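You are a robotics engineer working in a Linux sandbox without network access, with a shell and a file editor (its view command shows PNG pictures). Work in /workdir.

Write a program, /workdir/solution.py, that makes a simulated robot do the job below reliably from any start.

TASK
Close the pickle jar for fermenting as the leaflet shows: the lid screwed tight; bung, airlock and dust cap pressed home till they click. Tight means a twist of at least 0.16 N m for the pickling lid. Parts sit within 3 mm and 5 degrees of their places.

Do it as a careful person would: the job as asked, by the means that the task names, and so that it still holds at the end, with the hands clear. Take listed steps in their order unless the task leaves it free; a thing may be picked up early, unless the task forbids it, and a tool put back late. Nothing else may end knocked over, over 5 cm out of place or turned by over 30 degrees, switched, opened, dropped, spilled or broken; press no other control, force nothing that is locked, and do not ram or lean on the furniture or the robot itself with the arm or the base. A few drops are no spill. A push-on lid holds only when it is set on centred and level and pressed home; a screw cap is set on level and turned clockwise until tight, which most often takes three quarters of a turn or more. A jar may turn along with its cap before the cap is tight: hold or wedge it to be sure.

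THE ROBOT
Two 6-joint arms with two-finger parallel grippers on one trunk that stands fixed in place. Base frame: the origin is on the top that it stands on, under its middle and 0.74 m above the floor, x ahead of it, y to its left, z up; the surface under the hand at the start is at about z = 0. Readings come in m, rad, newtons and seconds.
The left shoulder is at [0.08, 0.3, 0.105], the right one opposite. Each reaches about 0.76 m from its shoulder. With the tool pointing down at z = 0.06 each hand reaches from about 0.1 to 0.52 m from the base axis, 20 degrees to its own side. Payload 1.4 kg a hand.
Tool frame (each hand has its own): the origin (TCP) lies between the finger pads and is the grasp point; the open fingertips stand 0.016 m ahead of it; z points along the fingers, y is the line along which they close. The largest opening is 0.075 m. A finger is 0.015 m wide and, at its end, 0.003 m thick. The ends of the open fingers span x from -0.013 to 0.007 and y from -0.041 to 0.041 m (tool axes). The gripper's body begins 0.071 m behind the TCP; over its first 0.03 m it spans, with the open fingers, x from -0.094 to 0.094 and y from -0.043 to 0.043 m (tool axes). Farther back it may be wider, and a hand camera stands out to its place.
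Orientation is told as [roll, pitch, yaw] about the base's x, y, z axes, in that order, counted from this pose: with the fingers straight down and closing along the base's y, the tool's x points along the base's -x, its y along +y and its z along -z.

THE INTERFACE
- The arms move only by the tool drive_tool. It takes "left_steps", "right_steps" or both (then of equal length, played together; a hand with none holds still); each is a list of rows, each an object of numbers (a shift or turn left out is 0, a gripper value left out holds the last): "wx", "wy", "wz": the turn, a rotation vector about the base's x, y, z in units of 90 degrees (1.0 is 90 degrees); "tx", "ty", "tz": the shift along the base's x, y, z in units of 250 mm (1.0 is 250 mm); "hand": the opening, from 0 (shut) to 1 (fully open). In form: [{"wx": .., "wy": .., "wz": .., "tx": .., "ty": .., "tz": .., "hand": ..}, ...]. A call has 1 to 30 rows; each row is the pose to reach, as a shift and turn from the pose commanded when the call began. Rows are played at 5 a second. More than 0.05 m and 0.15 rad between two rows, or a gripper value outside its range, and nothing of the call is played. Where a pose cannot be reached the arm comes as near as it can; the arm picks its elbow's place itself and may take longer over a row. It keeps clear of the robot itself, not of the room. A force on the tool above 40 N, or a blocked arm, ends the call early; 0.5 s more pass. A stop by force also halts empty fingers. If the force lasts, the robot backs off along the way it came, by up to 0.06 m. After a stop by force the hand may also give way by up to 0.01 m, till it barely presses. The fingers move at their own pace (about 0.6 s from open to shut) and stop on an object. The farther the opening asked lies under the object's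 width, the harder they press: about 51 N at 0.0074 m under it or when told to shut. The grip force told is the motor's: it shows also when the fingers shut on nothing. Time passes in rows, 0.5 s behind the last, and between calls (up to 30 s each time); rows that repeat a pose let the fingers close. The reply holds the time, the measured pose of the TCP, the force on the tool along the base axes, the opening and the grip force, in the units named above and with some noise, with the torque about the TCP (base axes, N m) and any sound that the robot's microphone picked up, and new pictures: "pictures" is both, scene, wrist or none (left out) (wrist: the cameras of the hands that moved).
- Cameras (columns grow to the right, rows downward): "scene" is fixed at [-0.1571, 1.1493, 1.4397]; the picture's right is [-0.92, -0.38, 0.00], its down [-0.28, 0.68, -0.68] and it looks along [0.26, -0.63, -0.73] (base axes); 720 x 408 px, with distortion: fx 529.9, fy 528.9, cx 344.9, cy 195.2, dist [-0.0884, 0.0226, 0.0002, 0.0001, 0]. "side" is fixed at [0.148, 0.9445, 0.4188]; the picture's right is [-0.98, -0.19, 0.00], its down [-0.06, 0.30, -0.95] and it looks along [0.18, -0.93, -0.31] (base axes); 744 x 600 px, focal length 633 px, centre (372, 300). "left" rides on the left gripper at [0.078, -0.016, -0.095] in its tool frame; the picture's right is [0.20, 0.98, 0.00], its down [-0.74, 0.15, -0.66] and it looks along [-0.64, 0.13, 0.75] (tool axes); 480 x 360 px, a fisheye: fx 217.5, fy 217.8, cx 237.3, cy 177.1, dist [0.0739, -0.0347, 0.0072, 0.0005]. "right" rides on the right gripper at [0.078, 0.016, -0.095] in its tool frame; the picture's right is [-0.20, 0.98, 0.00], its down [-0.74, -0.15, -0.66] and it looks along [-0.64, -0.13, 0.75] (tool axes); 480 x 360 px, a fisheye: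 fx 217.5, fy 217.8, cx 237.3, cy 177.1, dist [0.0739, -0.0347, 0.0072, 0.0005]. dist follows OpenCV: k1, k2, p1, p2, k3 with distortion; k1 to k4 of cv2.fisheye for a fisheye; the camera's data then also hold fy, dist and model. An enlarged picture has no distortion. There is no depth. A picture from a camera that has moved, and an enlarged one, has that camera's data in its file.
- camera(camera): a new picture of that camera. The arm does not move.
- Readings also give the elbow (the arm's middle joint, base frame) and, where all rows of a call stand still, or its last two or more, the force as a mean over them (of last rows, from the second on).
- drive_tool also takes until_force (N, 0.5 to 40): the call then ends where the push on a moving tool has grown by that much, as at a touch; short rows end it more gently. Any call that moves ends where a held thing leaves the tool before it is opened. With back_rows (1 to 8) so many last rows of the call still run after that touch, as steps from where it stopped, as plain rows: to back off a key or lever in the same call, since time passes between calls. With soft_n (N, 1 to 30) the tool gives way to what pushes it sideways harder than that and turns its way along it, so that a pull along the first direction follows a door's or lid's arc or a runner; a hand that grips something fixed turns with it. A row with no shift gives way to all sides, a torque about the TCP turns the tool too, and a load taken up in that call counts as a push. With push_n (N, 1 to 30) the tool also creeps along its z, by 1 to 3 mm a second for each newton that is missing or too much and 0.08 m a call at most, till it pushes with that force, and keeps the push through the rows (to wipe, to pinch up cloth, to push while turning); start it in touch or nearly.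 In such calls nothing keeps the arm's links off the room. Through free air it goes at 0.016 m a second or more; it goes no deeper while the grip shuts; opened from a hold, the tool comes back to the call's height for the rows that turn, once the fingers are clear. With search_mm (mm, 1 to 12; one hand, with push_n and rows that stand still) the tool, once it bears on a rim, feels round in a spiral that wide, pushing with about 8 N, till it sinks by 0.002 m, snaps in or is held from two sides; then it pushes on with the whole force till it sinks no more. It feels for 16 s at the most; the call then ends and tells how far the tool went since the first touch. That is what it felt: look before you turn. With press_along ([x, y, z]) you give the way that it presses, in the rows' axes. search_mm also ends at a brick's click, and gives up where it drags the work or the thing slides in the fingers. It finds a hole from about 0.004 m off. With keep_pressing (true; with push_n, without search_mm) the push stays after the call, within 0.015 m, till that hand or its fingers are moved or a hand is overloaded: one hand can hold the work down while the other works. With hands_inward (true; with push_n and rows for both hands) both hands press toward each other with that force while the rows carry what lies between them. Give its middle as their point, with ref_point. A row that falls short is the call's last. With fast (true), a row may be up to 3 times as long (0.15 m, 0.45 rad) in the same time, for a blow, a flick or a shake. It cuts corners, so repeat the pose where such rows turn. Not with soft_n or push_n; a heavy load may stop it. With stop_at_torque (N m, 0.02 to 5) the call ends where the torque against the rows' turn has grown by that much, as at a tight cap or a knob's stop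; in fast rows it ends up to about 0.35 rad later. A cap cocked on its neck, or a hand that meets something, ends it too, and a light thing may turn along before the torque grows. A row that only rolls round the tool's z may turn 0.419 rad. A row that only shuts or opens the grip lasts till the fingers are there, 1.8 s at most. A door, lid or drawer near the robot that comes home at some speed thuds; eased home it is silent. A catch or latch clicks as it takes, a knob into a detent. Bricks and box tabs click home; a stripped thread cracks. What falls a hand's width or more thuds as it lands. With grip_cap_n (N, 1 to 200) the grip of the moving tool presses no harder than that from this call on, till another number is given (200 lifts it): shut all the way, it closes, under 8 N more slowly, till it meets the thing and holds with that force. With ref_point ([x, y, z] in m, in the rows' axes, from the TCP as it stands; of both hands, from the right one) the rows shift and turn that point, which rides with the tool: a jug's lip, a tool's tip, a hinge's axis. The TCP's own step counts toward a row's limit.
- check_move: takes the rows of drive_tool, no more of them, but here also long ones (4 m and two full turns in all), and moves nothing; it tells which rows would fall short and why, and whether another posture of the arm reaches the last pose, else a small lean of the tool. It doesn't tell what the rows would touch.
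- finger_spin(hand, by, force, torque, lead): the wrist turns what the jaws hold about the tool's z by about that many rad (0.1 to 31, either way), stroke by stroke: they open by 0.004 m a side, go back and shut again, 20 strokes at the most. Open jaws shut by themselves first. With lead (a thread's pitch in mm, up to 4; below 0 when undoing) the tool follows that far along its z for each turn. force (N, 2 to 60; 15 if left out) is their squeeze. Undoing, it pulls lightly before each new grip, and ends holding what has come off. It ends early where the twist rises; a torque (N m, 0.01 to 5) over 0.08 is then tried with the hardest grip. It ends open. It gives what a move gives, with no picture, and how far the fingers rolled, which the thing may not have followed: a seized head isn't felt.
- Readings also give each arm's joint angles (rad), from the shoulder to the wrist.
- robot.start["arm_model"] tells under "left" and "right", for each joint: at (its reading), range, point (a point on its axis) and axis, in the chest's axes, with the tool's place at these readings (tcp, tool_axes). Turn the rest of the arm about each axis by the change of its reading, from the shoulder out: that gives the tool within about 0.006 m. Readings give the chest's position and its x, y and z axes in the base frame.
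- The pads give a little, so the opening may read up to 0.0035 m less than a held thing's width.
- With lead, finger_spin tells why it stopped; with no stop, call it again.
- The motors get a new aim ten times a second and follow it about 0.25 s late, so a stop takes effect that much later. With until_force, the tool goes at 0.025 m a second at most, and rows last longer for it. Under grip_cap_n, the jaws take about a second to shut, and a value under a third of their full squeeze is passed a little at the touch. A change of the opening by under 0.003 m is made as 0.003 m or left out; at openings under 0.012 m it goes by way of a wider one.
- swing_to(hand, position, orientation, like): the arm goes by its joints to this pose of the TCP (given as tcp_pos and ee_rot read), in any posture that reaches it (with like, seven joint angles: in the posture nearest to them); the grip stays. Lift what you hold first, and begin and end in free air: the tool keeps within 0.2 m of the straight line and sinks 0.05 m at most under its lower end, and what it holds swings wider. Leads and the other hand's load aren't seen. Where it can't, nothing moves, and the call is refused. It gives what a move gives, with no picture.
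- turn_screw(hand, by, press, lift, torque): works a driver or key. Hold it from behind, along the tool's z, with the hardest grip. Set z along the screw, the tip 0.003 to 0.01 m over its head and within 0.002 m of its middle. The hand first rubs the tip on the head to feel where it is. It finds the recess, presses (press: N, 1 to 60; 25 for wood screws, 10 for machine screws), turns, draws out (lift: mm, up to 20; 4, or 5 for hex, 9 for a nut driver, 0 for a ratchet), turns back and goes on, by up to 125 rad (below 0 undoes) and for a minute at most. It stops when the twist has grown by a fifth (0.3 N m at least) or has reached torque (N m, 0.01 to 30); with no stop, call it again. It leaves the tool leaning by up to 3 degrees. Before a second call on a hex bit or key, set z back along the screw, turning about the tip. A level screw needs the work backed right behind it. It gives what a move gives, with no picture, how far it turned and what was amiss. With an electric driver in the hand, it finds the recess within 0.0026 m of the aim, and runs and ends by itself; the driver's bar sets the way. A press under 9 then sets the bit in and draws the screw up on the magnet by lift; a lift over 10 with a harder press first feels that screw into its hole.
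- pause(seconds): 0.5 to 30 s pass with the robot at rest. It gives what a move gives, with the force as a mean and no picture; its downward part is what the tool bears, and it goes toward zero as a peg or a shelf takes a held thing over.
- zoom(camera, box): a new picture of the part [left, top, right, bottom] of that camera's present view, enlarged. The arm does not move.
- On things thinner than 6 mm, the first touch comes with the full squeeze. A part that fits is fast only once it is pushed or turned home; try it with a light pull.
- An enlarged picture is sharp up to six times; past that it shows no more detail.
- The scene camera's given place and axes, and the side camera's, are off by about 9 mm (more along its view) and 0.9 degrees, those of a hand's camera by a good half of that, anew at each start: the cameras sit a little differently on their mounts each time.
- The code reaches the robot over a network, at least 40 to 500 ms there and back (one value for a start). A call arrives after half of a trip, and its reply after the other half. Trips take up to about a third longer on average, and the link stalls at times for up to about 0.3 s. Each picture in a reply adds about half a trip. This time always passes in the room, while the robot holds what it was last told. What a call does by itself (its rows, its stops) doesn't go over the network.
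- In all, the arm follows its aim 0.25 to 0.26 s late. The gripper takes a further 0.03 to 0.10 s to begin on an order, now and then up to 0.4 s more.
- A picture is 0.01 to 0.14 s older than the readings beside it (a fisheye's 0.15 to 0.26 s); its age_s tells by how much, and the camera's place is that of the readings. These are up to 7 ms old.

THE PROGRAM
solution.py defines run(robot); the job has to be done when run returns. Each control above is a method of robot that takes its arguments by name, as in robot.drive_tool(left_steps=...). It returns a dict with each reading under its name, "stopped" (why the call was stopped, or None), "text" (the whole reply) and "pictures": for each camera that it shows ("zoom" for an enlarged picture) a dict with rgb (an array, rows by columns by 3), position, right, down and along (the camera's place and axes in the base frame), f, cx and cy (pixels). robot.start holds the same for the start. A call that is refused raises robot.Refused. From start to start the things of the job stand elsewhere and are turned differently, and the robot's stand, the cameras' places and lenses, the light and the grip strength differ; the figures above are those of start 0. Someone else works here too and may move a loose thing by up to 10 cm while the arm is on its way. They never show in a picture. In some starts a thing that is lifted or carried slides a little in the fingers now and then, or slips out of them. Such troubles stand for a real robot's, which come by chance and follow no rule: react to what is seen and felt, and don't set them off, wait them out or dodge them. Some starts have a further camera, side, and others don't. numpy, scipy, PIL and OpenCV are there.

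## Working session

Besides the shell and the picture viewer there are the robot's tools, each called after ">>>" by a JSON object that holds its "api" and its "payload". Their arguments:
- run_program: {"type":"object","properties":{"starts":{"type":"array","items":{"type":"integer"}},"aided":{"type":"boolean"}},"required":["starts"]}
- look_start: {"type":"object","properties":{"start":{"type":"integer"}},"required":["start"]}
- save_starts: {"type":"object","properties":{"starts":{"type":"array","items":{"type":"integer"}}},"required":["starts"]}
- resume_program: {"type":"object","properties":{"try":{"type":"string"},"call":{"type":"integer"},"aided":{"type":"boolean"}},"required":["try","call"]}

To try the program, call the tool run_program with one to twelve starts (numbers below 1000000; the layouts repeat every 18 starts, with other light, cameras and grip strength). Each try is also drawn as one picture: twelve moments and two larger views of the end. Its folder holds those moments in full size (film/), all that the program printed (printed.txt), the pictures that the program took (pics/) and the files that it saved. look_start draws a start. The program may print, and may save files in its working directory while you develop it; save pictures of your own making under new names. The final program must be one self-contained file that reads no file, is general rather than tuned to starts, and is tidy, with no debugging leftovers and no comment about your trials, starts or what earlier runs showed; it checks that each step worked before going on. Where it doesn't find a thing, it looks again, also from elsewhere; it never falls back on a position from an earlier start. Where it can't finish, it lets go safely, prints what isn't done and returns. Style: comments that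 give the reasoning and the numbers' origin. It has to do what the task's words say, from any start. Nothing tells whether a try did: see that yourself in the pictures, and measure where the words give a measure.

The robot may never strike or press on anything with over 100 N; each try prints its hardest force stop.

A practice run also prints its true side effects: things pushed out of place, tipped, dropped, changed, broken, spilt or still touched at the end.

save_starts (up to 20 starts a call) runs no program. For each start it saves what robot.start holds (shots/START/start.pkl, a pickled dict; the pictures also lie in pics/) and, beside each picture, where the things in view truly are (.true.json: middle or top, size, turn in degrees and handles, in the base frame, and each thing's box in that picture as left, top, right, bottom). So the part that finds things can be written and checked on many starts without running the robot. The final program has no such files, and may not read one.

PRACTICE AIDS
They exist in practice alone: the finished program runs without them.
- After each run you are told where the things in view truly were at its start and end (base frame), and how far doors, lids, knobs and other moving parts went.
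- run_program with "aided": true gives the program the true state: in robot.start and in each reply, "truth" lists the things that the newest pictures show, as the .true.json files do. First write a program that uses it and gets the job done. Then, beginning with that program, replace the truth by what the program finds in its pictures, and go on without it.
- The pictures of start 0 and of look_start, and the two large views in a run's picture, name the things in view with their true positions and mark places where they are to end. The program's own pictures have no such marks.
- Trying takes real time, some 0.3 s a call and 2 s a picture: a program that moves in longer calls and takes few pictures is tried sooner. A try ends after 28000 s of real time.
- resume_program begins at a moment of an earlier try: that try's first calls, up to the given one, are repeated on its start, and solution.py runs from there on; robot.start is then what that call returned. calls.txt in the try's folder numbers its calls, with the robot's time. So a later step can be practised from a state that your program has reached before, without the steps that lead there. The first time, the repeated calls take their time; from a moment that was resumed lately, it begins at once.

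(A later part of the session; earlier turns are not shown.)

```bash
cd /workdir && cat src/i_job.py
```

```text
# --------------------------------------------------------------------------------------
# The job
# --------------------------------------------------------------------------------------

STROKE = 40 * DEG       # the hand turns the lid from this far on one side to this far on the other
CLICKING = ("bung", "airlock", "cap")
ON_AXIS = ("lid", *CLICKING)        # what these fit into centres them
IN_BRINE = ("disc", "weight")       # nothing guides these to the middle
GENTLY = {"step": 4 * MM, "until_force": 8}     # for moves that should touch nothing


class Job:
    def __init__(self, robot):
        self.robot, self.ear = robot, Ear()
        self.arms = [Arm(robot, side, self.ear) for side in HANDS]
        self.arms[0].other, self.arms[1].other = self.arms[::-1]
        self.table = Table(self.arms)

    @property
    def jar(self):
        return self.table.places["jar"]

    def park(self, arm):
        if np.linalg.norm(arm.tool.p - arm.rest.p) > 0.03 or angle_between(arm.tool.R[:, 0], arm.rest.R[:, 0]) > 0.3:
            arm.travel(arm.rest, self.table.obstacles())

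    def survey(self):
        wanted = ("jar", *PARTS)
        for arm in self.arms:
            calibrated = arm.calibrate()
            self.table.take_in(arm, arm.lens, wanted)
            # Straight up first: the jar or the leaflet may be right beside the hand.
            bearing = arm.bearing(arm.tool.p)
            reach = min(np.linalg.norm((arm.tool.p - arm.kinematics.base)[:2]), 0.3)
            arm.reach(arm.stretched(bearing, reach, 0.225, 22 * DEG))
            if not (calibrated or arm.calibrate()):
                raise Failed(f"the {arm.side} camera doesn't make out its own fingers")
        self.table.find_leaflet()
        self.table.search(wanted)
        self.table.find_leaflet()
        note('SURVEY', {n: err(n, p) for n, p in self.table.places.items()}, leaflet_err(self.table.leaflet))  #D

    # Taking a part from the table

    def look_again(self, arm, name, near):
        self.table.places.pop(name, None)
        self.table.tumbled.add(name)
        self.table.take_in(arm, arm.glance(), [name])
        self.table.search([name], near * [1, 1, 0])

    def pick(self, name, stance):
        """Closes in on a part, look by look, and lifts it. False if things have changed and need a new plan."""
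        table, arm, part = self.table, stance.arm, PARTS[name]
        # From this far above the grasp on, the fingertips pass over the part.
        clear = part.span(stance.place)[1] + 8 * MM - stance.tool.out(PINCH)[2]

        def over(height):
            return backed_off(stance.following(table.places[name]), height)

        def ease():
            planner = Planner(table, name)
            return planner.ease_on_table(arm, stance.following(planner.place))

        self.park(arm.other)
        hover, planned_ease = over(clear + 0.05), ease()
        arm.travel(hover, table.obstacles(), HANDLING[name].opening)
        table.take_in(arm, arm.glance())
        there, blocked = table.measure(arm, name, table.places[name], 25 * MM), None
        if there and (apart(stance.place, table.places[name]) > 0.03 or ease() < min(0.4, planned_ease - 0.15)
                      or angle_between(stance.place.axis, table.places[name].axis) > 8 * DEG):
            return False
        for height in (clear + 8 * MM, 4 * MM):
            if there and not blocked:
                blocked = arm.reach(over(height), **GENTLY)
                there = table.measure(arm, name, table.places[name], 7 * MM, 3 * DEG)
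        if there and not blocked:
            for _ in range(3):
                if np.linalg.norm(arm.tool.p - over(0).p) > 1.3 * MM:
                    arm.reach(over(0), step=3 * MM)
            there = self.close_on(arm, name, table.places[name])
        arm.reach(hover, step=12 * MM)
        if arm.part:
            del table.places[name]
            self.check_hold(arm)
            return True
        table.barred.append((arm, over(0)))
        if not there:
            self.look_again(arm, name, stance.place.p)
        return False

    @staticmethod
    def close_on(arm, name, place, squeeze=None):
        how = HANDLING[name]
        arm.grip(0, squeeze or how.squeeze)
        if abs(arm.opening + 1.5 * MM - how.width) > 4 * MM:        # the pads give about 1.5 mm
            arm.grip(how.opening)
            return False
        arm.part, arm.held, arm.closed_to = PARTS[name], arm.tool.inverse() @ place, arm.opening
        return True

    @staticmethod
    def let_go(arm, by=8 * MM):
        arm.part = None
        arm.grip(arm.opening + by)

    def check_hold(self, arm, view=None, screens=()):
        """Measures how the part sits in the fingers now; it may have slid."""
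        own = view is None  #D
        # Over the jar its outline is less plain, and depth can be traded for tilt: a change has to be clearly better.
        doubt = 0.08 if view else -0.02
        view = view or arm.look(arm.part.outline(arm.held).reshape(-1, 3), 14 * MM)
        guess, screens = arm.mount.inverse() @ arm.held, [arm.screens()[0], *screens]
        model = arm.part
        if model.name == "bung":        # the grip makes it 2 % narrower, which would pass for 3 mm of distance
            strain = arm.held.R.T @ np.diag([1.003, 0.978, 1.003]) @ arm.held.R
            model = Group([(model, Pose(np.zeros(3), strain))], model.middle)
        fit = fit_edges(view, model, guess, screens, 2, 0.05 * MM, 0.05 * DEG)
        for enough, within, tilt in ((0.88 - doubt, 3 * MM, 3 * DEG), (0.65, 16 * MM, 12 * DEG)):
            if fit.support < enough:
                moved = find(view, model, guess, screens, within, tilt)
                fit = moved if moved.merit > fit.merit + doubt else fit
        arm.held = arm.mount @ fit.pose
        note('held', arm.part.name, 'sup', fit.support, fit.count, 'wob', fit.wobble / DEG, 'moved', (fit.pose.out(arm.part.middle) - guess.out(arm.part.middle)) @ arm.mount.R.T / MM, angle_between(fit.pose.axis, guess.axis) / DEG, 'pinch', (np.hypot(*arm.held.local(PINCH)[:2]) / MM).round(1), arm.held.local(PINCH)[2] / MM, tr(arm.part.name)); Dev.item = (arm.part, fit.pose, screens)  #D
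        if own: show(view, [Dev.item], arm.part.name + '_held', arm=arm)  #D

    @staticmethod
    def holding(arm, foot, heading, axis=UP):
        """The tool's pose that has the held part's foot here and its axis so."""
        axes = rot_z(heading - heading_of(arm.tool.R)) @ arm.tool.R
        axes = rot_between(axes @ arm.held.axis, axis) @ axes
        return Pose(foot - axes @ arm.held.p, axes)

    def set_down(self, stance):
        arm, part = stance.arm, stance.arm.part

        def over(height):
            return self.holding(arm, stance.place.p + height * UP, heading_of(stance.tool.R), stance.place.axis)

        arm.travel(over(0.04), self.table.obstacles())
        self.check_hold(arm)
        arm.reach(over(12 * MM), **GENTLY)
        arm.reach(over(-12 * MM), step=1.5 * MM, until_force=4)
        self.table.places[part.name] = arm.tool @ arm.held
        note('SET DOWN', (arm.tool @ arm.held).p / MM, (arm.tool @ arm.held).axis / DEG)  #D
        self.let_go(arm, 20 * MM)
        arm.rise(part.span(stance.place)[1] + 0.05 - stance.tool.out(PINCH)[2])
        self.table.tumbled.add(part.name)
        if not self.table.measure(arm, part.name, self.table.places[part.name], 20 * MM):
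            self.look_again(arm, part.name, stance.place.p)

    # Fitting a part to the jar

    def on_jar(self, arm, but=()):
        """The fitted parts as screens."""
        jar = arm.camera.inverse() @ self.jar
        hidden = (*IN_BRINE, "bell") if "lid" in self.table.fitted else ()
        return [(PARTS[name], jar @ pose) for name, pose in self.table.fitted.items() if name not in (*but, *hidden)]

    def compare(self, arm, within=5 * MM, tilt=2 * DEG, also=None):
        """One picture of the jar and the held part, so that the arm's errors cancel between them.

        `also` is a part that is loose on the jar, as (model, pose). Returns the picture.
        """
        fitted = self.table.fitted
        marks = [name for name in ON_AXIS if name in fitted]
        model = Group([(PARTS[name], fitted[name]) for name in marks], 0.18 * UP) if marks else JAR
        points = self.jar.out(MM * np.array(box((-33, 33), (-33, 33), (149, 191) if marks else (80, 163))))
        part, place = also or (arm.part, arm.tool @ arm.held)
        view = arm.look(arm.tool.local(np.vstack([points, *part.outline(place)])), within + 4 * MM)
        if arm.part:
            self.check_hold(arm, view, self.on_jar(arm))
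        screens = arm.screens() + self.on_jar(arm, marks) + [(part, arm.camera.inverse() @ place)] * bool(also)
        guess = arm.camera.inverse() @ self.jar
        fit = find(view, model, guess, screens, within, tilt, 1e-4 if marks else tilt)
        if fit.support < SEEN:
            fit = max(fit, find(view, model, guess, screens, 35 * MM, 6 * DEG, 1e-4 if marks else tilt), key=lambda f: f.support)
        show(view, [(model, fit.pose, screens)] + [Dev.item] * bool(arm.part), part.name + '_jar', arm=arm)  #D
        note('jar sup', fit.support, fit.count, 'wob', fit.wobble / DEG, 'moved', arm.camera.R @ (fit.pose.out(model.middle) - guess.out(model.middle)) / MM, 'axis', (arm.camera @ fit.pose).axis[:2] / DEG, 'err', err('jar', self.jar), 'off', arm.offsets / DEG)  #D
        if fit.support < 0.8 * SEEN:
            raise Failed("the jar can't be made out")
        arm.level(fit, 0.0)
        self.table.places["jar"] = stood_up(arm.camera @ fit.pose, model.middle)
        if arm.part: h = arm.tool @ arm.held; note('   REL', (h.out(arm.part.middle) - self.jar.p) / MM, 'foot', (h.p - self.jar.p) / MM, 'axis', h.axis[:2] / DEG, tr(arm.part.name))  #D
        return view

    def carry_to_jar(self, arm):
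        how = HANDLING[arm.part.name]
        arm.travel(self.holding(arm, self.jar.p * [1, 1, 0] + how.arrival * UP, arm.bearing(self.jar.p)), self.table.obstacles())
        self.compare(arm, 22 * MM, 5 * DEG)

    def steer(self, arm, point, looks=1, force=5):
        """Brings the held part's foot to a point in the jar's axes, look by look."""
        for _ in range(looks):
            goal = self.holding(arm, self.jar.out(point), arm.bearing(self.jar.p))
            stopped = arm.reach(goal, step=2.5 * MM, until_force=force)
            self.compare(arm)
            miss = (arm.tool @ arm.held).p - self.jar.out(point)
            if stopped or np.linalg.norm(miss * [1, 1, 0.5]) < 1.1 * MM:      # the snuggest fit has 1.9 mm of play
                break

    def insert(self, arm):
        """Centres the held part and lowers it till it rests. If it meets a rim, it is lifted and centred anew."""
        name, how = arm.part.name, HANDLING[arm.part.name]
        centre = self.table.fitted["disc"].p * [1, 1, 0] if name == "weight" else np.zeros(3)      # on the disc's stem

        def foot():
            return self.jar.local((arm.tool @ arm.held).p)

        def is_down(to):
            return foot()[2] < to + 3 * MM and np.linalg.norm(foot()[:2]) < 8 * MM

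        for force in (5, 6, 8, 10):     # the joints' friction may have caused the stop
            if not is_down(how.rest):
                if foot()[2] < how.entry + 5 * MM:
                    note('JAM', foot() / MM)  #D
                    arm.rise(how.entry + 8 * MM - foot()[2])
                self.steer(arm, centre + (how.entry + 10 * MM) * UP, force=force + 3)
                self.steer(arm, centre + (how.entry + 4 * MM) * UP, 4, force + 3)
                keep(self, name + '_over')  #D
                self.steer(arm, centre + (how.rest + how.short) * UP, force=force)
            if name in IN_BRINE and is_down(how.rest + how.short):
                self.steer(arm, how.rest * UP, 5, force)
            if is_down(how.rest):
                return
        raise Failed(f"the {name} doesn't go in")

    def press(self, arm):
        """Pushes straight down, harder and harder, till all has clicked. Push fits take up to 24 N."""
        pinch = arm.held.local(PINCH)
        if np.hypot(*pinch[:2]) > 5 * MM or pinch[2] > arm.part.height + 3 * MM:
            return      # it has slid too far and needs a new grasp
        for attempt in range(3):
            if attempt and not self.comes_loose(arm):
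                self.ear.due = 0
            if self.ear.due == 0:
                break
            for force in (6, 11, 15, 19, 22, 25, 28, 31):
                if arm.push(force) or self.ear.due == 0:
                    break
            for force in (force, 0.7 * force, 0.4 * force, 3):
                arm.push(force)
        arm.push(0)     # under load the hand would spring as it opens

    @staticmethod
    def comes_loose(arm):
        """A light pull. A fit that is loose comes up with it, which it has to before it can click anew."""
        height = arm.tool.p[2]
        for force in (-1, -2, -3, -3, -4):
            arm.push(force)
            if arm.tool.p[2] > height + 4 * MM:     # the joints' play makes up to 2.5 mm
                return True
        return False

    def screw(self, arm, lid):
        """Turns the lid clockwise, stroke by stroke, till it stops the hand twice, and returns its pose then.

        The tray holds the square jar.
        """
        how, part = HANDLING["lid"], PARTS["lid"]
        bearing, lean = arm.bearing(self.jar.p), np.clip(lean_of(arm.tool.R), 30 * DEG, 44 * DEG)

        def sweep(to, step):
            now = heading_of(rot_z(-bearing) @ arm.tool.R)
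            return [arm.reading_for(pinching(lid.out(how.pinch * UP), tool_axes(bearing + twist, lean)))
                    for twist in np.linspace(now, to, 2 + int(abs(to - now) / step))[1:]]

        stops = 0
        for _ in range(14):
            arm.drive(sweep(STROKE * (stops < 2), 6 * DEG))
            view = arm.look(part.outline(arm.tool.inverse() @ lid).reshape(-1, 3), 10 * MM)
            fit = find(view, part, arm.camera.inverse() @ lid, arm.screens(), 8 * MM, 3 * DEG)
            lid = arm.camera @ fit.pose
            note('STROKE sup', fit.support, (lid.p - self.jar.p) / MM, (arm.camera @ fit.pose).axis[:2] / DEG, tr('lid', 'jar')); show(view, [(part, fit.pose, arm.screens())], 'stroke', arm=arm)  #D
            if stops == 2:
                return lid
            arm.line(sweep(STROKE, 6 * DEG)[-1])
            if fit.support < 0.8 * SEEN or not self.close_on(arm, "lid", lid, 25):
                raise Failed("the lid is no longer on the jar's neck")
            # The thread runs at 0.05 N m, so 0.35 more is well over the 0.16 asked for.
            stopped = arm.drive(sweep(-STROKE, 5 * DEG), stop_at_torque=0.35)
            self.let_go(arm, 16 * MM)
            stops = stops + 1 if stopped and "torque" in stopped else 0
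        raise Failed("the lid doesn't get tight")

    def withdraw(self, arm, name):
        how = HANDLING[name]
        above = self.jar.out((how.arrival + how.pinch) * UP)
        arm.rise(max(above[2] - arm.tool.out(PINCH)[2], 0))
        if np.linalg.norm(arm.tool.out(PINCH) - above) > 0.025:
            arm.travel(pinching(above, tool_axes(arm.bearing(above), lean_of(arm.tool.R))), self.table.obstacles())

    def inspect(self, arm, name, within):
        """Looks where on the jar a loose part is, and returns its pose."""
        how, part = HANDLING[name], PARTS[name]
        view = self.compare(arm, within, also=(part, self.jar.shifted(how.seat * UP)))
        screens = arm.screens() + self.on_jar(arm)
        for height, within, tilt in ((how.seat, 5 * MM, 3 * DEG), ((how.seat + how.entry) / 2, 30 * MM, 15 * DEG)):
            fit = find(view, part, arm.camera.inverse() @ self.jar.shifted(height * UP), screens, within, tilt)
            seen = self.jar.inverse() @ arm.camera @ fit.pose; note('INSPECT', name, 'sup', fit.support, fit.count, seen.p / MM, seen.axis[:2] / DEG, 'due', self.ear.due, tr(name)); show(view, [(part, fit.pose, screens)], name + '_done', arm=arm)  #D
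            if fit.support > SEEN:
                return arm.camera @ fit.pose
        raise Dropped(f"the {name} isn't on the jar")

    def put_in(self, arm):
        """Brings the held part to its place, makes it fast and lets go. Returns its pose as seen afterwards."""
        name = arm.part.name
        try:
            if apart(arm.tool, self.jar) > 0.04:
                self.carry_to_jar(arm)
            self.insert(arm)
            if name in CLICKING:
                self.press(arm)
            place = arm.tool @ arm.held
            self.let_go(arm, 7 * MM if name == "weight" else 14 * MM)       # the jar's mouth is narrow
            if name == "lid":
                place = self.screw(arm, place)
        except Dropped:
            note('DROPPED', name, (arm.tool.p - self.jar.p) / MM); keep(self, name + '_dropped')  #D
            if apart(arm.tool, self.jar) > 0.08:
                raise
            arm.grip(HANDLING[name].width + 6 * MM)     # it may have fallen onto the jar, or even into its place
            self.withdraw(arm, name)
            return self.inspect(arm, name, 22 * MM)
        self.withdraw(arm, name)
        return place if name == "lid" else self.inspect(arm, name, 8 * MM)

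    def is_home(self, name, off, tilt, strictly):
        """The task allows 3 mm and 5 degrees; the pictures are good to about 0.5 mm and 1 degree."""
        if name == "bell":      # only a sliver shows, but anywhere on the cup's floor is near enough
            return off[2] < 5 * MM
        if name in CLICKING and off[2] > 1.2 * MM:      # before its click, it stands 1.5 to 2 mm proud
            self.ear.due = max(self.ear.due, 1)
        if name in IN_BRINE and np.linalg.norm(off[:2]) > (1.6 if strictly else 2.4) * MM:      # the glass adds doubt
            return False
        return abs(off[2]) < 2.4 * MM and tilt < 4 * DEG and not (name in CLICKING and self.ear.due)

    def make_fast(self, arm):
        """Puts the held part in its place and checks it. While it isn't home, it is taken hold of again."""
        name, how, middle = arm.part.name, HANDLING[arm.part.name], arm.part.middle
        for attempt in range(5):
            place = self.put_in(arm)
            off = self.jar.local(place.out(middle)) - middle - how.seat * UP
            if self.is_home(name, off, place.tilt, strictly=attempt < 2):
                self.table.fitted[name] = ORIGIN.shifted(how.seat * UP + off * [1, 1, 0] * (name not in ON_AXIS))
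                return
            note('RETAKE', name, off / MM)  #D
            if attempt == 4:
                raise Failed(f"the {name} doesn't sit right")
            axes = rot_between(UP, place.axis) @ tool_axes(arm.bearing(self.jar.p), lean_of(arm.tool.R))
            grasp = pinching(place.out(how.pinch * UP), axes)
            arm.grip(how.width + (6 if name == "weight" else 14) * MM)
            arm.reach(grasp.shifted(25 * MM * UP), **GENTLY)
            arm.reach(grasp, **GENTLY)
            if not self.close_on(arm, name, place):
                self.withdraw(arm, name)
                raise Dropped(f"the {name} isn't where it seemed to be")

    def fit(self, name):
        self.ear.due += name in CLICKING
        for _ in range(14):
            take, put = Planner(self.table, name).choose()
            arm = take.arm
            try:
                if self.pick(name, take) and put:
                    self.set_down(put)
                elif arm.part:
                    self.make_fast(arm)
                    keep(self, name + '_done')  #D
                    return
            except Dropped:
                note('DROPPED', name); keep(self, name + '_dropped')  #D
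                arm.grip(WIDEST)
                self.robot.pause(seconds=3)     # it may still be rolling
                self.look_again(arm, name, arm.tool.p)
            except (Failed, self.robot.Refused) as failure:
                if not arm.part:
                    raise
                print(f"Putting the {name} back to start afresh: {failure}.")
                arm.rise(0.05)
                self.set_down(take)
        raise Failed(f"the {name} couldn't be brought to the jar")

    def finish(self):
        """Leaves both hands empty and clear of the work."""
        for arm in self.arms:
            try:
                if arm.part:
                    arm.reach(arm.tool.shifted(-arm.tool.p[2] * UP), step=4 * MM, until_force=4)
                    self.let_go(arm, 20 * MM)
                    arm.rise(0.08)
                self.park(arm)
            except (Failed, self.robot.Refused) as failure:
                print(f"The {arm.side} hand stays where it is: {failure}.")


def run(robot):
    robot = Proxy(robot)  #D
    job = Job(robot)
    try:
        job.survey()
        keep(job, 'survey')  #D
        for name in PARTS:
            job.fit(name)
        print("The jar is closed: the lid is tight, and the bung, the airlock and the cap are home.")
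    except (Failed, robot.Refused) as failure:
        print(f"Stopped, as {failure}. Not fitted: {', '.join(name for name in PARTS if name not in job.table.fitted)}.")
    job.finish()
```

```bash
cd /workdir && cat dev/h.py dev/drop.py dev/ed.py dev/K.sh dev/S.sh dev/build.py dev/doc.txt; cat solution.py
```

```text
# practice harness: logs calls, saves overlays
import sys,pickle,os,time,glob,json
sys.path.insert(0,'/workdir/dev')
for f_ in sorted(glob.glob('/workdir/src/*.py')): exec(compile(open(f_).read(),f_,'exec'))
from mont import mont
np.set_printoptions(precision=1,suppress=True,linewidth=250)
NAMES={'pressing disc':'disc','stoneware weight':'weight','day ring':'ring','airlock bell':'bell','pickling lid':'lid','rubber bung':'bung','airlock':'airlock','dust cap':'cap','airlock block':'block','pickle jar':'jar','pickling leaflet':'leaflet','canning jar':'can'}
def truth(r): return {NAMES.get(t['name'],t['name']):t for t in r.get('truth') or []}
class Dev: item=None;calls=0;T={};fresh={};pic=None;n=0;log=None;t=0
def note(*a):
    if Dev.log is None: return
    print(f'[{Dev.calls}]',*[round(float(x),2) if isinstance(x,(float,np.floating)) else x for x in a],file=Dev.log,flush=True)
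def tr(*names):
    o=[]
    for n in names:
        if n in Dev.fresh:
            t=Dev.fresh[n];c=np.array(t['centre'])-(np.r_[Dev.T['jar']['centre'][:2],0] if 'jar' in Dev.T and n!='jar' else 0)
            o.append(f"<{n} {np.round(c*1e3).astype(int)} tilt {t['tilt']} yaw {t['yaw']}>")
    return ' '.join(o)
def overlay(v,items,up=1,text=''):
    im=cv2.resize(v.rgb[:,:,::-1].astype('u1'),None,fx=up,fy=up,interpolation=cv2.INTER_CUBIC)
    for model,pose,screens in items:
        e,px,n=drawn(v,model,pose,screens)
        if len(px)==0: continue
        off,cl=edge_offsets(v,e,px,n,2.0)
        for p,o,c in zip(px,off,cl):
            cv2.circle(im,tuple(int(x) for x in np.round(((p+.5)*up-.5)*16)),14,(0,255,0) if abs(o)<1 and c>.3 else (0,0,255),-1,cv2.LINE_AA,4)
    if v.size[0]==480: im=im[::-1,::-1].copy()
    cv2.putText(im,text,(3,16),0,.55,(0,0,0),3);cv2.putText(im,text,(3,16),0,.55,(255,255,255),1)
    return im
def show(v,items,tag,arm=None,**kw):
    if arm: kw.update(mount=(arm.mount.p,arm.mount.R),opening=arm.opening,side=arm.side,q=arm.q-arm.offsets,offsets=arm.offsets)
    if Dev.log is None: return
    os.makedirs('o',exist_ok=True);name=f'o/{Dev.calls:03d}_{tag}'
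    cv2.imwrite(name+'.jpg',overlay(v,items,text=f'{Dev.calls} {tag}'),[1,92])
    pickle.dump(dict(pic=Dev.pic,table=v.table,T=dict(Dev.T),fresh=Dev.fresh,poses=[(getattr(m,'name',''),p.p,p.R) for m,p,_ in items],**kw),open(name+'.pkl','wb'))
class Proxy:
    def __init__(s,robot):
        s.r=robot;s.start=robot.start;s.Refused=robot.Refused;Dev.T.update(truth(robot.start));Dev.log=open('log.txt','w')
    def __getattr__(s,name):
        def call(**kw):
            r=getattr(s.r,name)(**kw);Dev.calls+=1;Dev.t=r.get('t',Dev.t)
            if r.get('pictures'):
                Dev.fresh=truth(r);Dev.T.update(Dev.fresh);Dev.pic=list(r['pictures'].values())[0]
            if name in('drive_tool',):
                h='left' if 'left_steps' in kw else 'right';rows=kw[h+'_steps'];l=rows[-1]
                ex={k:v for k,v in r.items() if k not in('stopped','text','truth','pictures','t') and not k.startswith(('left_','right_','chest')) and 'joints allow' not in k}
                ex.update({k:v for k,v in r.items() if k.startswith(h) and k[len(h)+1:] not in('tcp_pos','ee_rot','force','moment','opening','grip_force','joint angles','elbow','mean force') and 'joints allow' not in k})
                f=lambda x,n=1:np.array2string(np.round(np.array(x,float),n),precision=n,separator=',').replace(' ','')
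                note(f"   t={r['t']:.0f} {h[0]} {len(rows)}r",f([l[k]*250 for k in('tx','ty','tz')]),f([l[k]*90 for k in('wx','wy','wz')]),{k:v for k,v in kw.items() if 'steps' not in k} or '','->',f(np.array(r[h+'_tcp_pos'])*1e3),'F',f(r[h+'_force']),'M',f(r[h+'_moment'],2),'o',round(r[h+'_opening']*1e3,1),r[h+'_grip_force'],(r['stopped'] or '')[:90],{k:str(v)[:100] for k,v in ex.items() if not k.startswith('stopped')} or '')
                if len(kw)>1 or r['stopped']: print(Dev.calls,r['text'],file=open('texts.txt','a'))
            return r
        return call
def true_obstacles(skip=()):
    o=[]
    for n,t in Dev.T.items():
        c=np.array(t['centre'])
        if n in skip: continue
        if n=='leaflet':
            h=np.radians(t['yaw']+90);o.append(Leaflet(c[:2]-.0965*np.array([np.cos(h),np.sin(h)]),h))
        elif n=='jar': o+=[Post(c,.042,.165),Post(c,.015,.135,(.031,.031)),Post(c,0,.04,(.059,.059)),Post(c,0,.012,(.013,.082))]
        else: o.append(Post(c,t['size'][0]/2*(1.4 if n=='block' else 1),t['foot_top_z'][1]))
    return o
def keep(job,tag):
    P_(open(f'state_{Dev.calls}_{tag}.pkl','wb')).dump(dict(job=job,T=Dev.T,calls=Dev.calls));note('STATE',tag)
class P_(pickle.Pickler):
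    def persistent_id(s,o):
        if isinstance(o,Proxy): return '@robot'
        if isinstance(o,list) and o and isinstance(o[0],tuple) and isinstance(o[0][0],View): return '@looks'
        return o.__name__ if isinstance(o,type) and globals().get(o.__name__) is o else None
class U_(pickle.Unpickler):
    def persistent_load(s,n): return Dev.robot if n=='@robot' else [] if n=='@looks' else globals()[n]
def restore(robot,path):
    Dev.robot=robot;st=U_(open(glob.glob('/workdir/runs/'+path)[0],'rb')).load();Dev.T.update(st['T']);Dev.calls=st['calls'];return st['job']
def leaflet_err(L):
    if 'leaflet' not in Dev.T or not L: return L and L.frame.p
    t=Dev.T['leaflet'];h=np.radians(t['yaw']+90);c=np.array(t['centre'][:2])-.0965*np.array([np.cos(h),np.sin(h)])
    return np.round((L.frame.p[:2]-c)*1e3),round((rotvec_of(L.frame.R)[2]-h)/DEG)
def err(n,pose):
    if n not in Dev.T: return np.round(pose.p*1e3,1)
    return np.round((pose.p-np.r_[Dev.T[n]['centre'][:2],0])*1e3,1)
# practice only: lets each listed part go once in mid-carry
def with_drops(names,seed,lo=.1,hi=1.):
    def run(robot):
        robot=Proxy(robot);job=Job(robot);todo=set(names)
        rnd=np.random.default_rng([seed,int(robot.start['pictures']['left']['rgb'].sum())]);carry,fast=Job.carry_to_jar,Job.make_fast
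        def drop(self,arm):
            todo.remove(arm.part.name);how=HANDLING[arm.part.name]
            way=arm.way_to(arm.kinematics.joints(self.holding(arm,self.jar.p*[1,1,0]+how.arrival*UP,arm.bearing(self.jar.p))),self.table.obstacles(),0)
            k=max(int(len(way)*rnd.uniform(lo,hi)),1);poses=[arm.kinematics.tool(q-arm.offsets) for q in (way+way[-1:])[:k+2]]
            if len(poses)>25: arm.drive(poses[:-20]);poses=poses[-20:]
            rows=arm.rows(poses)
            for r in rows[arm.side+'_steps'][-2:]: r['hand']=min((arm.opening+.008)/WIDEST,1)
            r=robot.drive_tool(**rows);arm.take(r);arm.aim=arm.read if r['stopped'] else poses[-1];arm.grip(0)
        def carry2(self,arm):
            if arm.part.name in todo: drop(self,arm)
            carry(self,arm)
        def dry(self,arm):
            if arm.part.name in todo: drop(self,arm)
            note('RECOVERED',arm.part.name)
            p=arm.tool@arm.held;self.set_down(Stance(1,arm,arm.tool.shifted(-p.p[2]*UP),ORIGIN.shifted(p.p*[1,1,0])))
        Job.carry_to_jar=carry2
        job.survey();keep(job,'survey')
        for name in PARTS:
            try: job.fit(name)
            except (Failed,robot.Refused) as e:
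                print(name,'FAILED',e);note('FAILED',name,e);Job.make_fast=dry;job.finish()
        job.finish()
    return run
def sub(p,a,b,n=1):
    p='/workdir/src/'+p+'.py';s=open(p).read();assert s.count(a)>=1,(p,a);open(p,'w').write(s.replace(a,b) if n==0 else s.replace(a,b,n))
def cut(p,a,b,new=''):
    p='/workdir/src/'+p+'.py';s=open(p).read();i=s.index(a);j=s.index(b,i) if b else len(s);open(p,'w').write(s[:i]+new+s[j:])
#!/bin/bash
for r in runs/$1*; do echo "== $r"; grep -E "${2:-INSPECT|JAM|RETAKE|DROPPED|NOT THERE|heard}" $r/log.txt | sed 's/ t=.*F \[/ F [/; s/ wob.*NOT THERE/ NOT THERE/; s/  */ /g; s/\[ /[/g; s/ yaw [-0-9.]*>/>/g' | cut -c1-150; tail -3 $r/printed.txt; done
#!/bin/bash
# short log
W=${W:-190} dev/L.sh $1 $2 $3 "${4:-zzzz}|travel|update" | sed 's/ t=[0-9]* / /; s/ yaw [-0-9.]*>/>/g; s/\.0 / /g; s/\[0\.,0\.,0\.\]//g; s/{.grip_cap_n.: \([0-9]*\)}/cap\1/; s/{.until_force.: \([0-9]*\)}/uf\1/'
import glob,ast,builtins
parts=[''.join(l for l in open(f) if not l.rstrip().endswith('#D')).strip('\n') for f in sorted(glob.glob('/workdir/src/*.py'))]
s=open('/workdir/dev/doc.txt').read()+'\n\n\n'.join(parts)+'\n'
open('/workdir/solution.py','w').write(s);t=ast.parse(s)
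loaded={n.id for n in ast.walk(t) if isinstance(n,ast.Name) and isinstance(n.ctx,ast.Load)}|{n.attr for n in ast.walk(t) if isinstance(n,ast.Attribute) and isinstance(n.ctx,ast.Load)}
stored={n.id for n in ast.walk(t) if isinstance(n,ast.Name) and isinstance(n.ctx,ast.Store)}|{n.name for n in ast.walk(t) if isinstance(n,(ast.FunctionDef,ast.ClassDef))}|{n.arg for n in ast.walk(t) if isinstance(n,ast.arg)}|{(a.asname or a.name) for n in ast.walk(t) if isinstance(n,(ast.Import,ast.ImportFrom)) for a in n.names}
attrs={n.attr for n in ast.walk(t) if isinstance(n,ast.Attribute) and isinstance(n.ctx,ast.Store)}
print('undefined',{n.id for n in ast.walk(t) if isinstance(n,ast.Name)}-stored-set(dir(builtins)))
print('unused',{n for n in (stored|attrs)-loaded if not n.startswith('_')})
print(len(s.splitlines()),'lines; over 120:',sum(len(l)>120 for l in s.splitlines()))
"""Closes the pickle jar in the leaflet's order: disc, weight, lid, day ring, bung, airlock, bell, dust cap.

The arms' readings are off by up to 20 mm and 6 degrees, and the snuggest part has under 2 mm of play.
So all is measured with the hand cameras, by fitting the outlines of models to the pictures: a part
against the fingers when it is taken, and against the jar, in one picture, when it is put in. The lid
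is turned till its twist stops the hand, and the push fits are pressed till their click is heard.
Each part is looked at once it is let go, and taken hold of again if it isn't home. A part that has
been moved or has slipped out is searched for, stood up if need be, and fetched anew.
"""

exec(open('/workdir/dev/h.py').read());exec(open('/workdir/dev/drop.py').read())
run=with_drops(PARTS,0)
```

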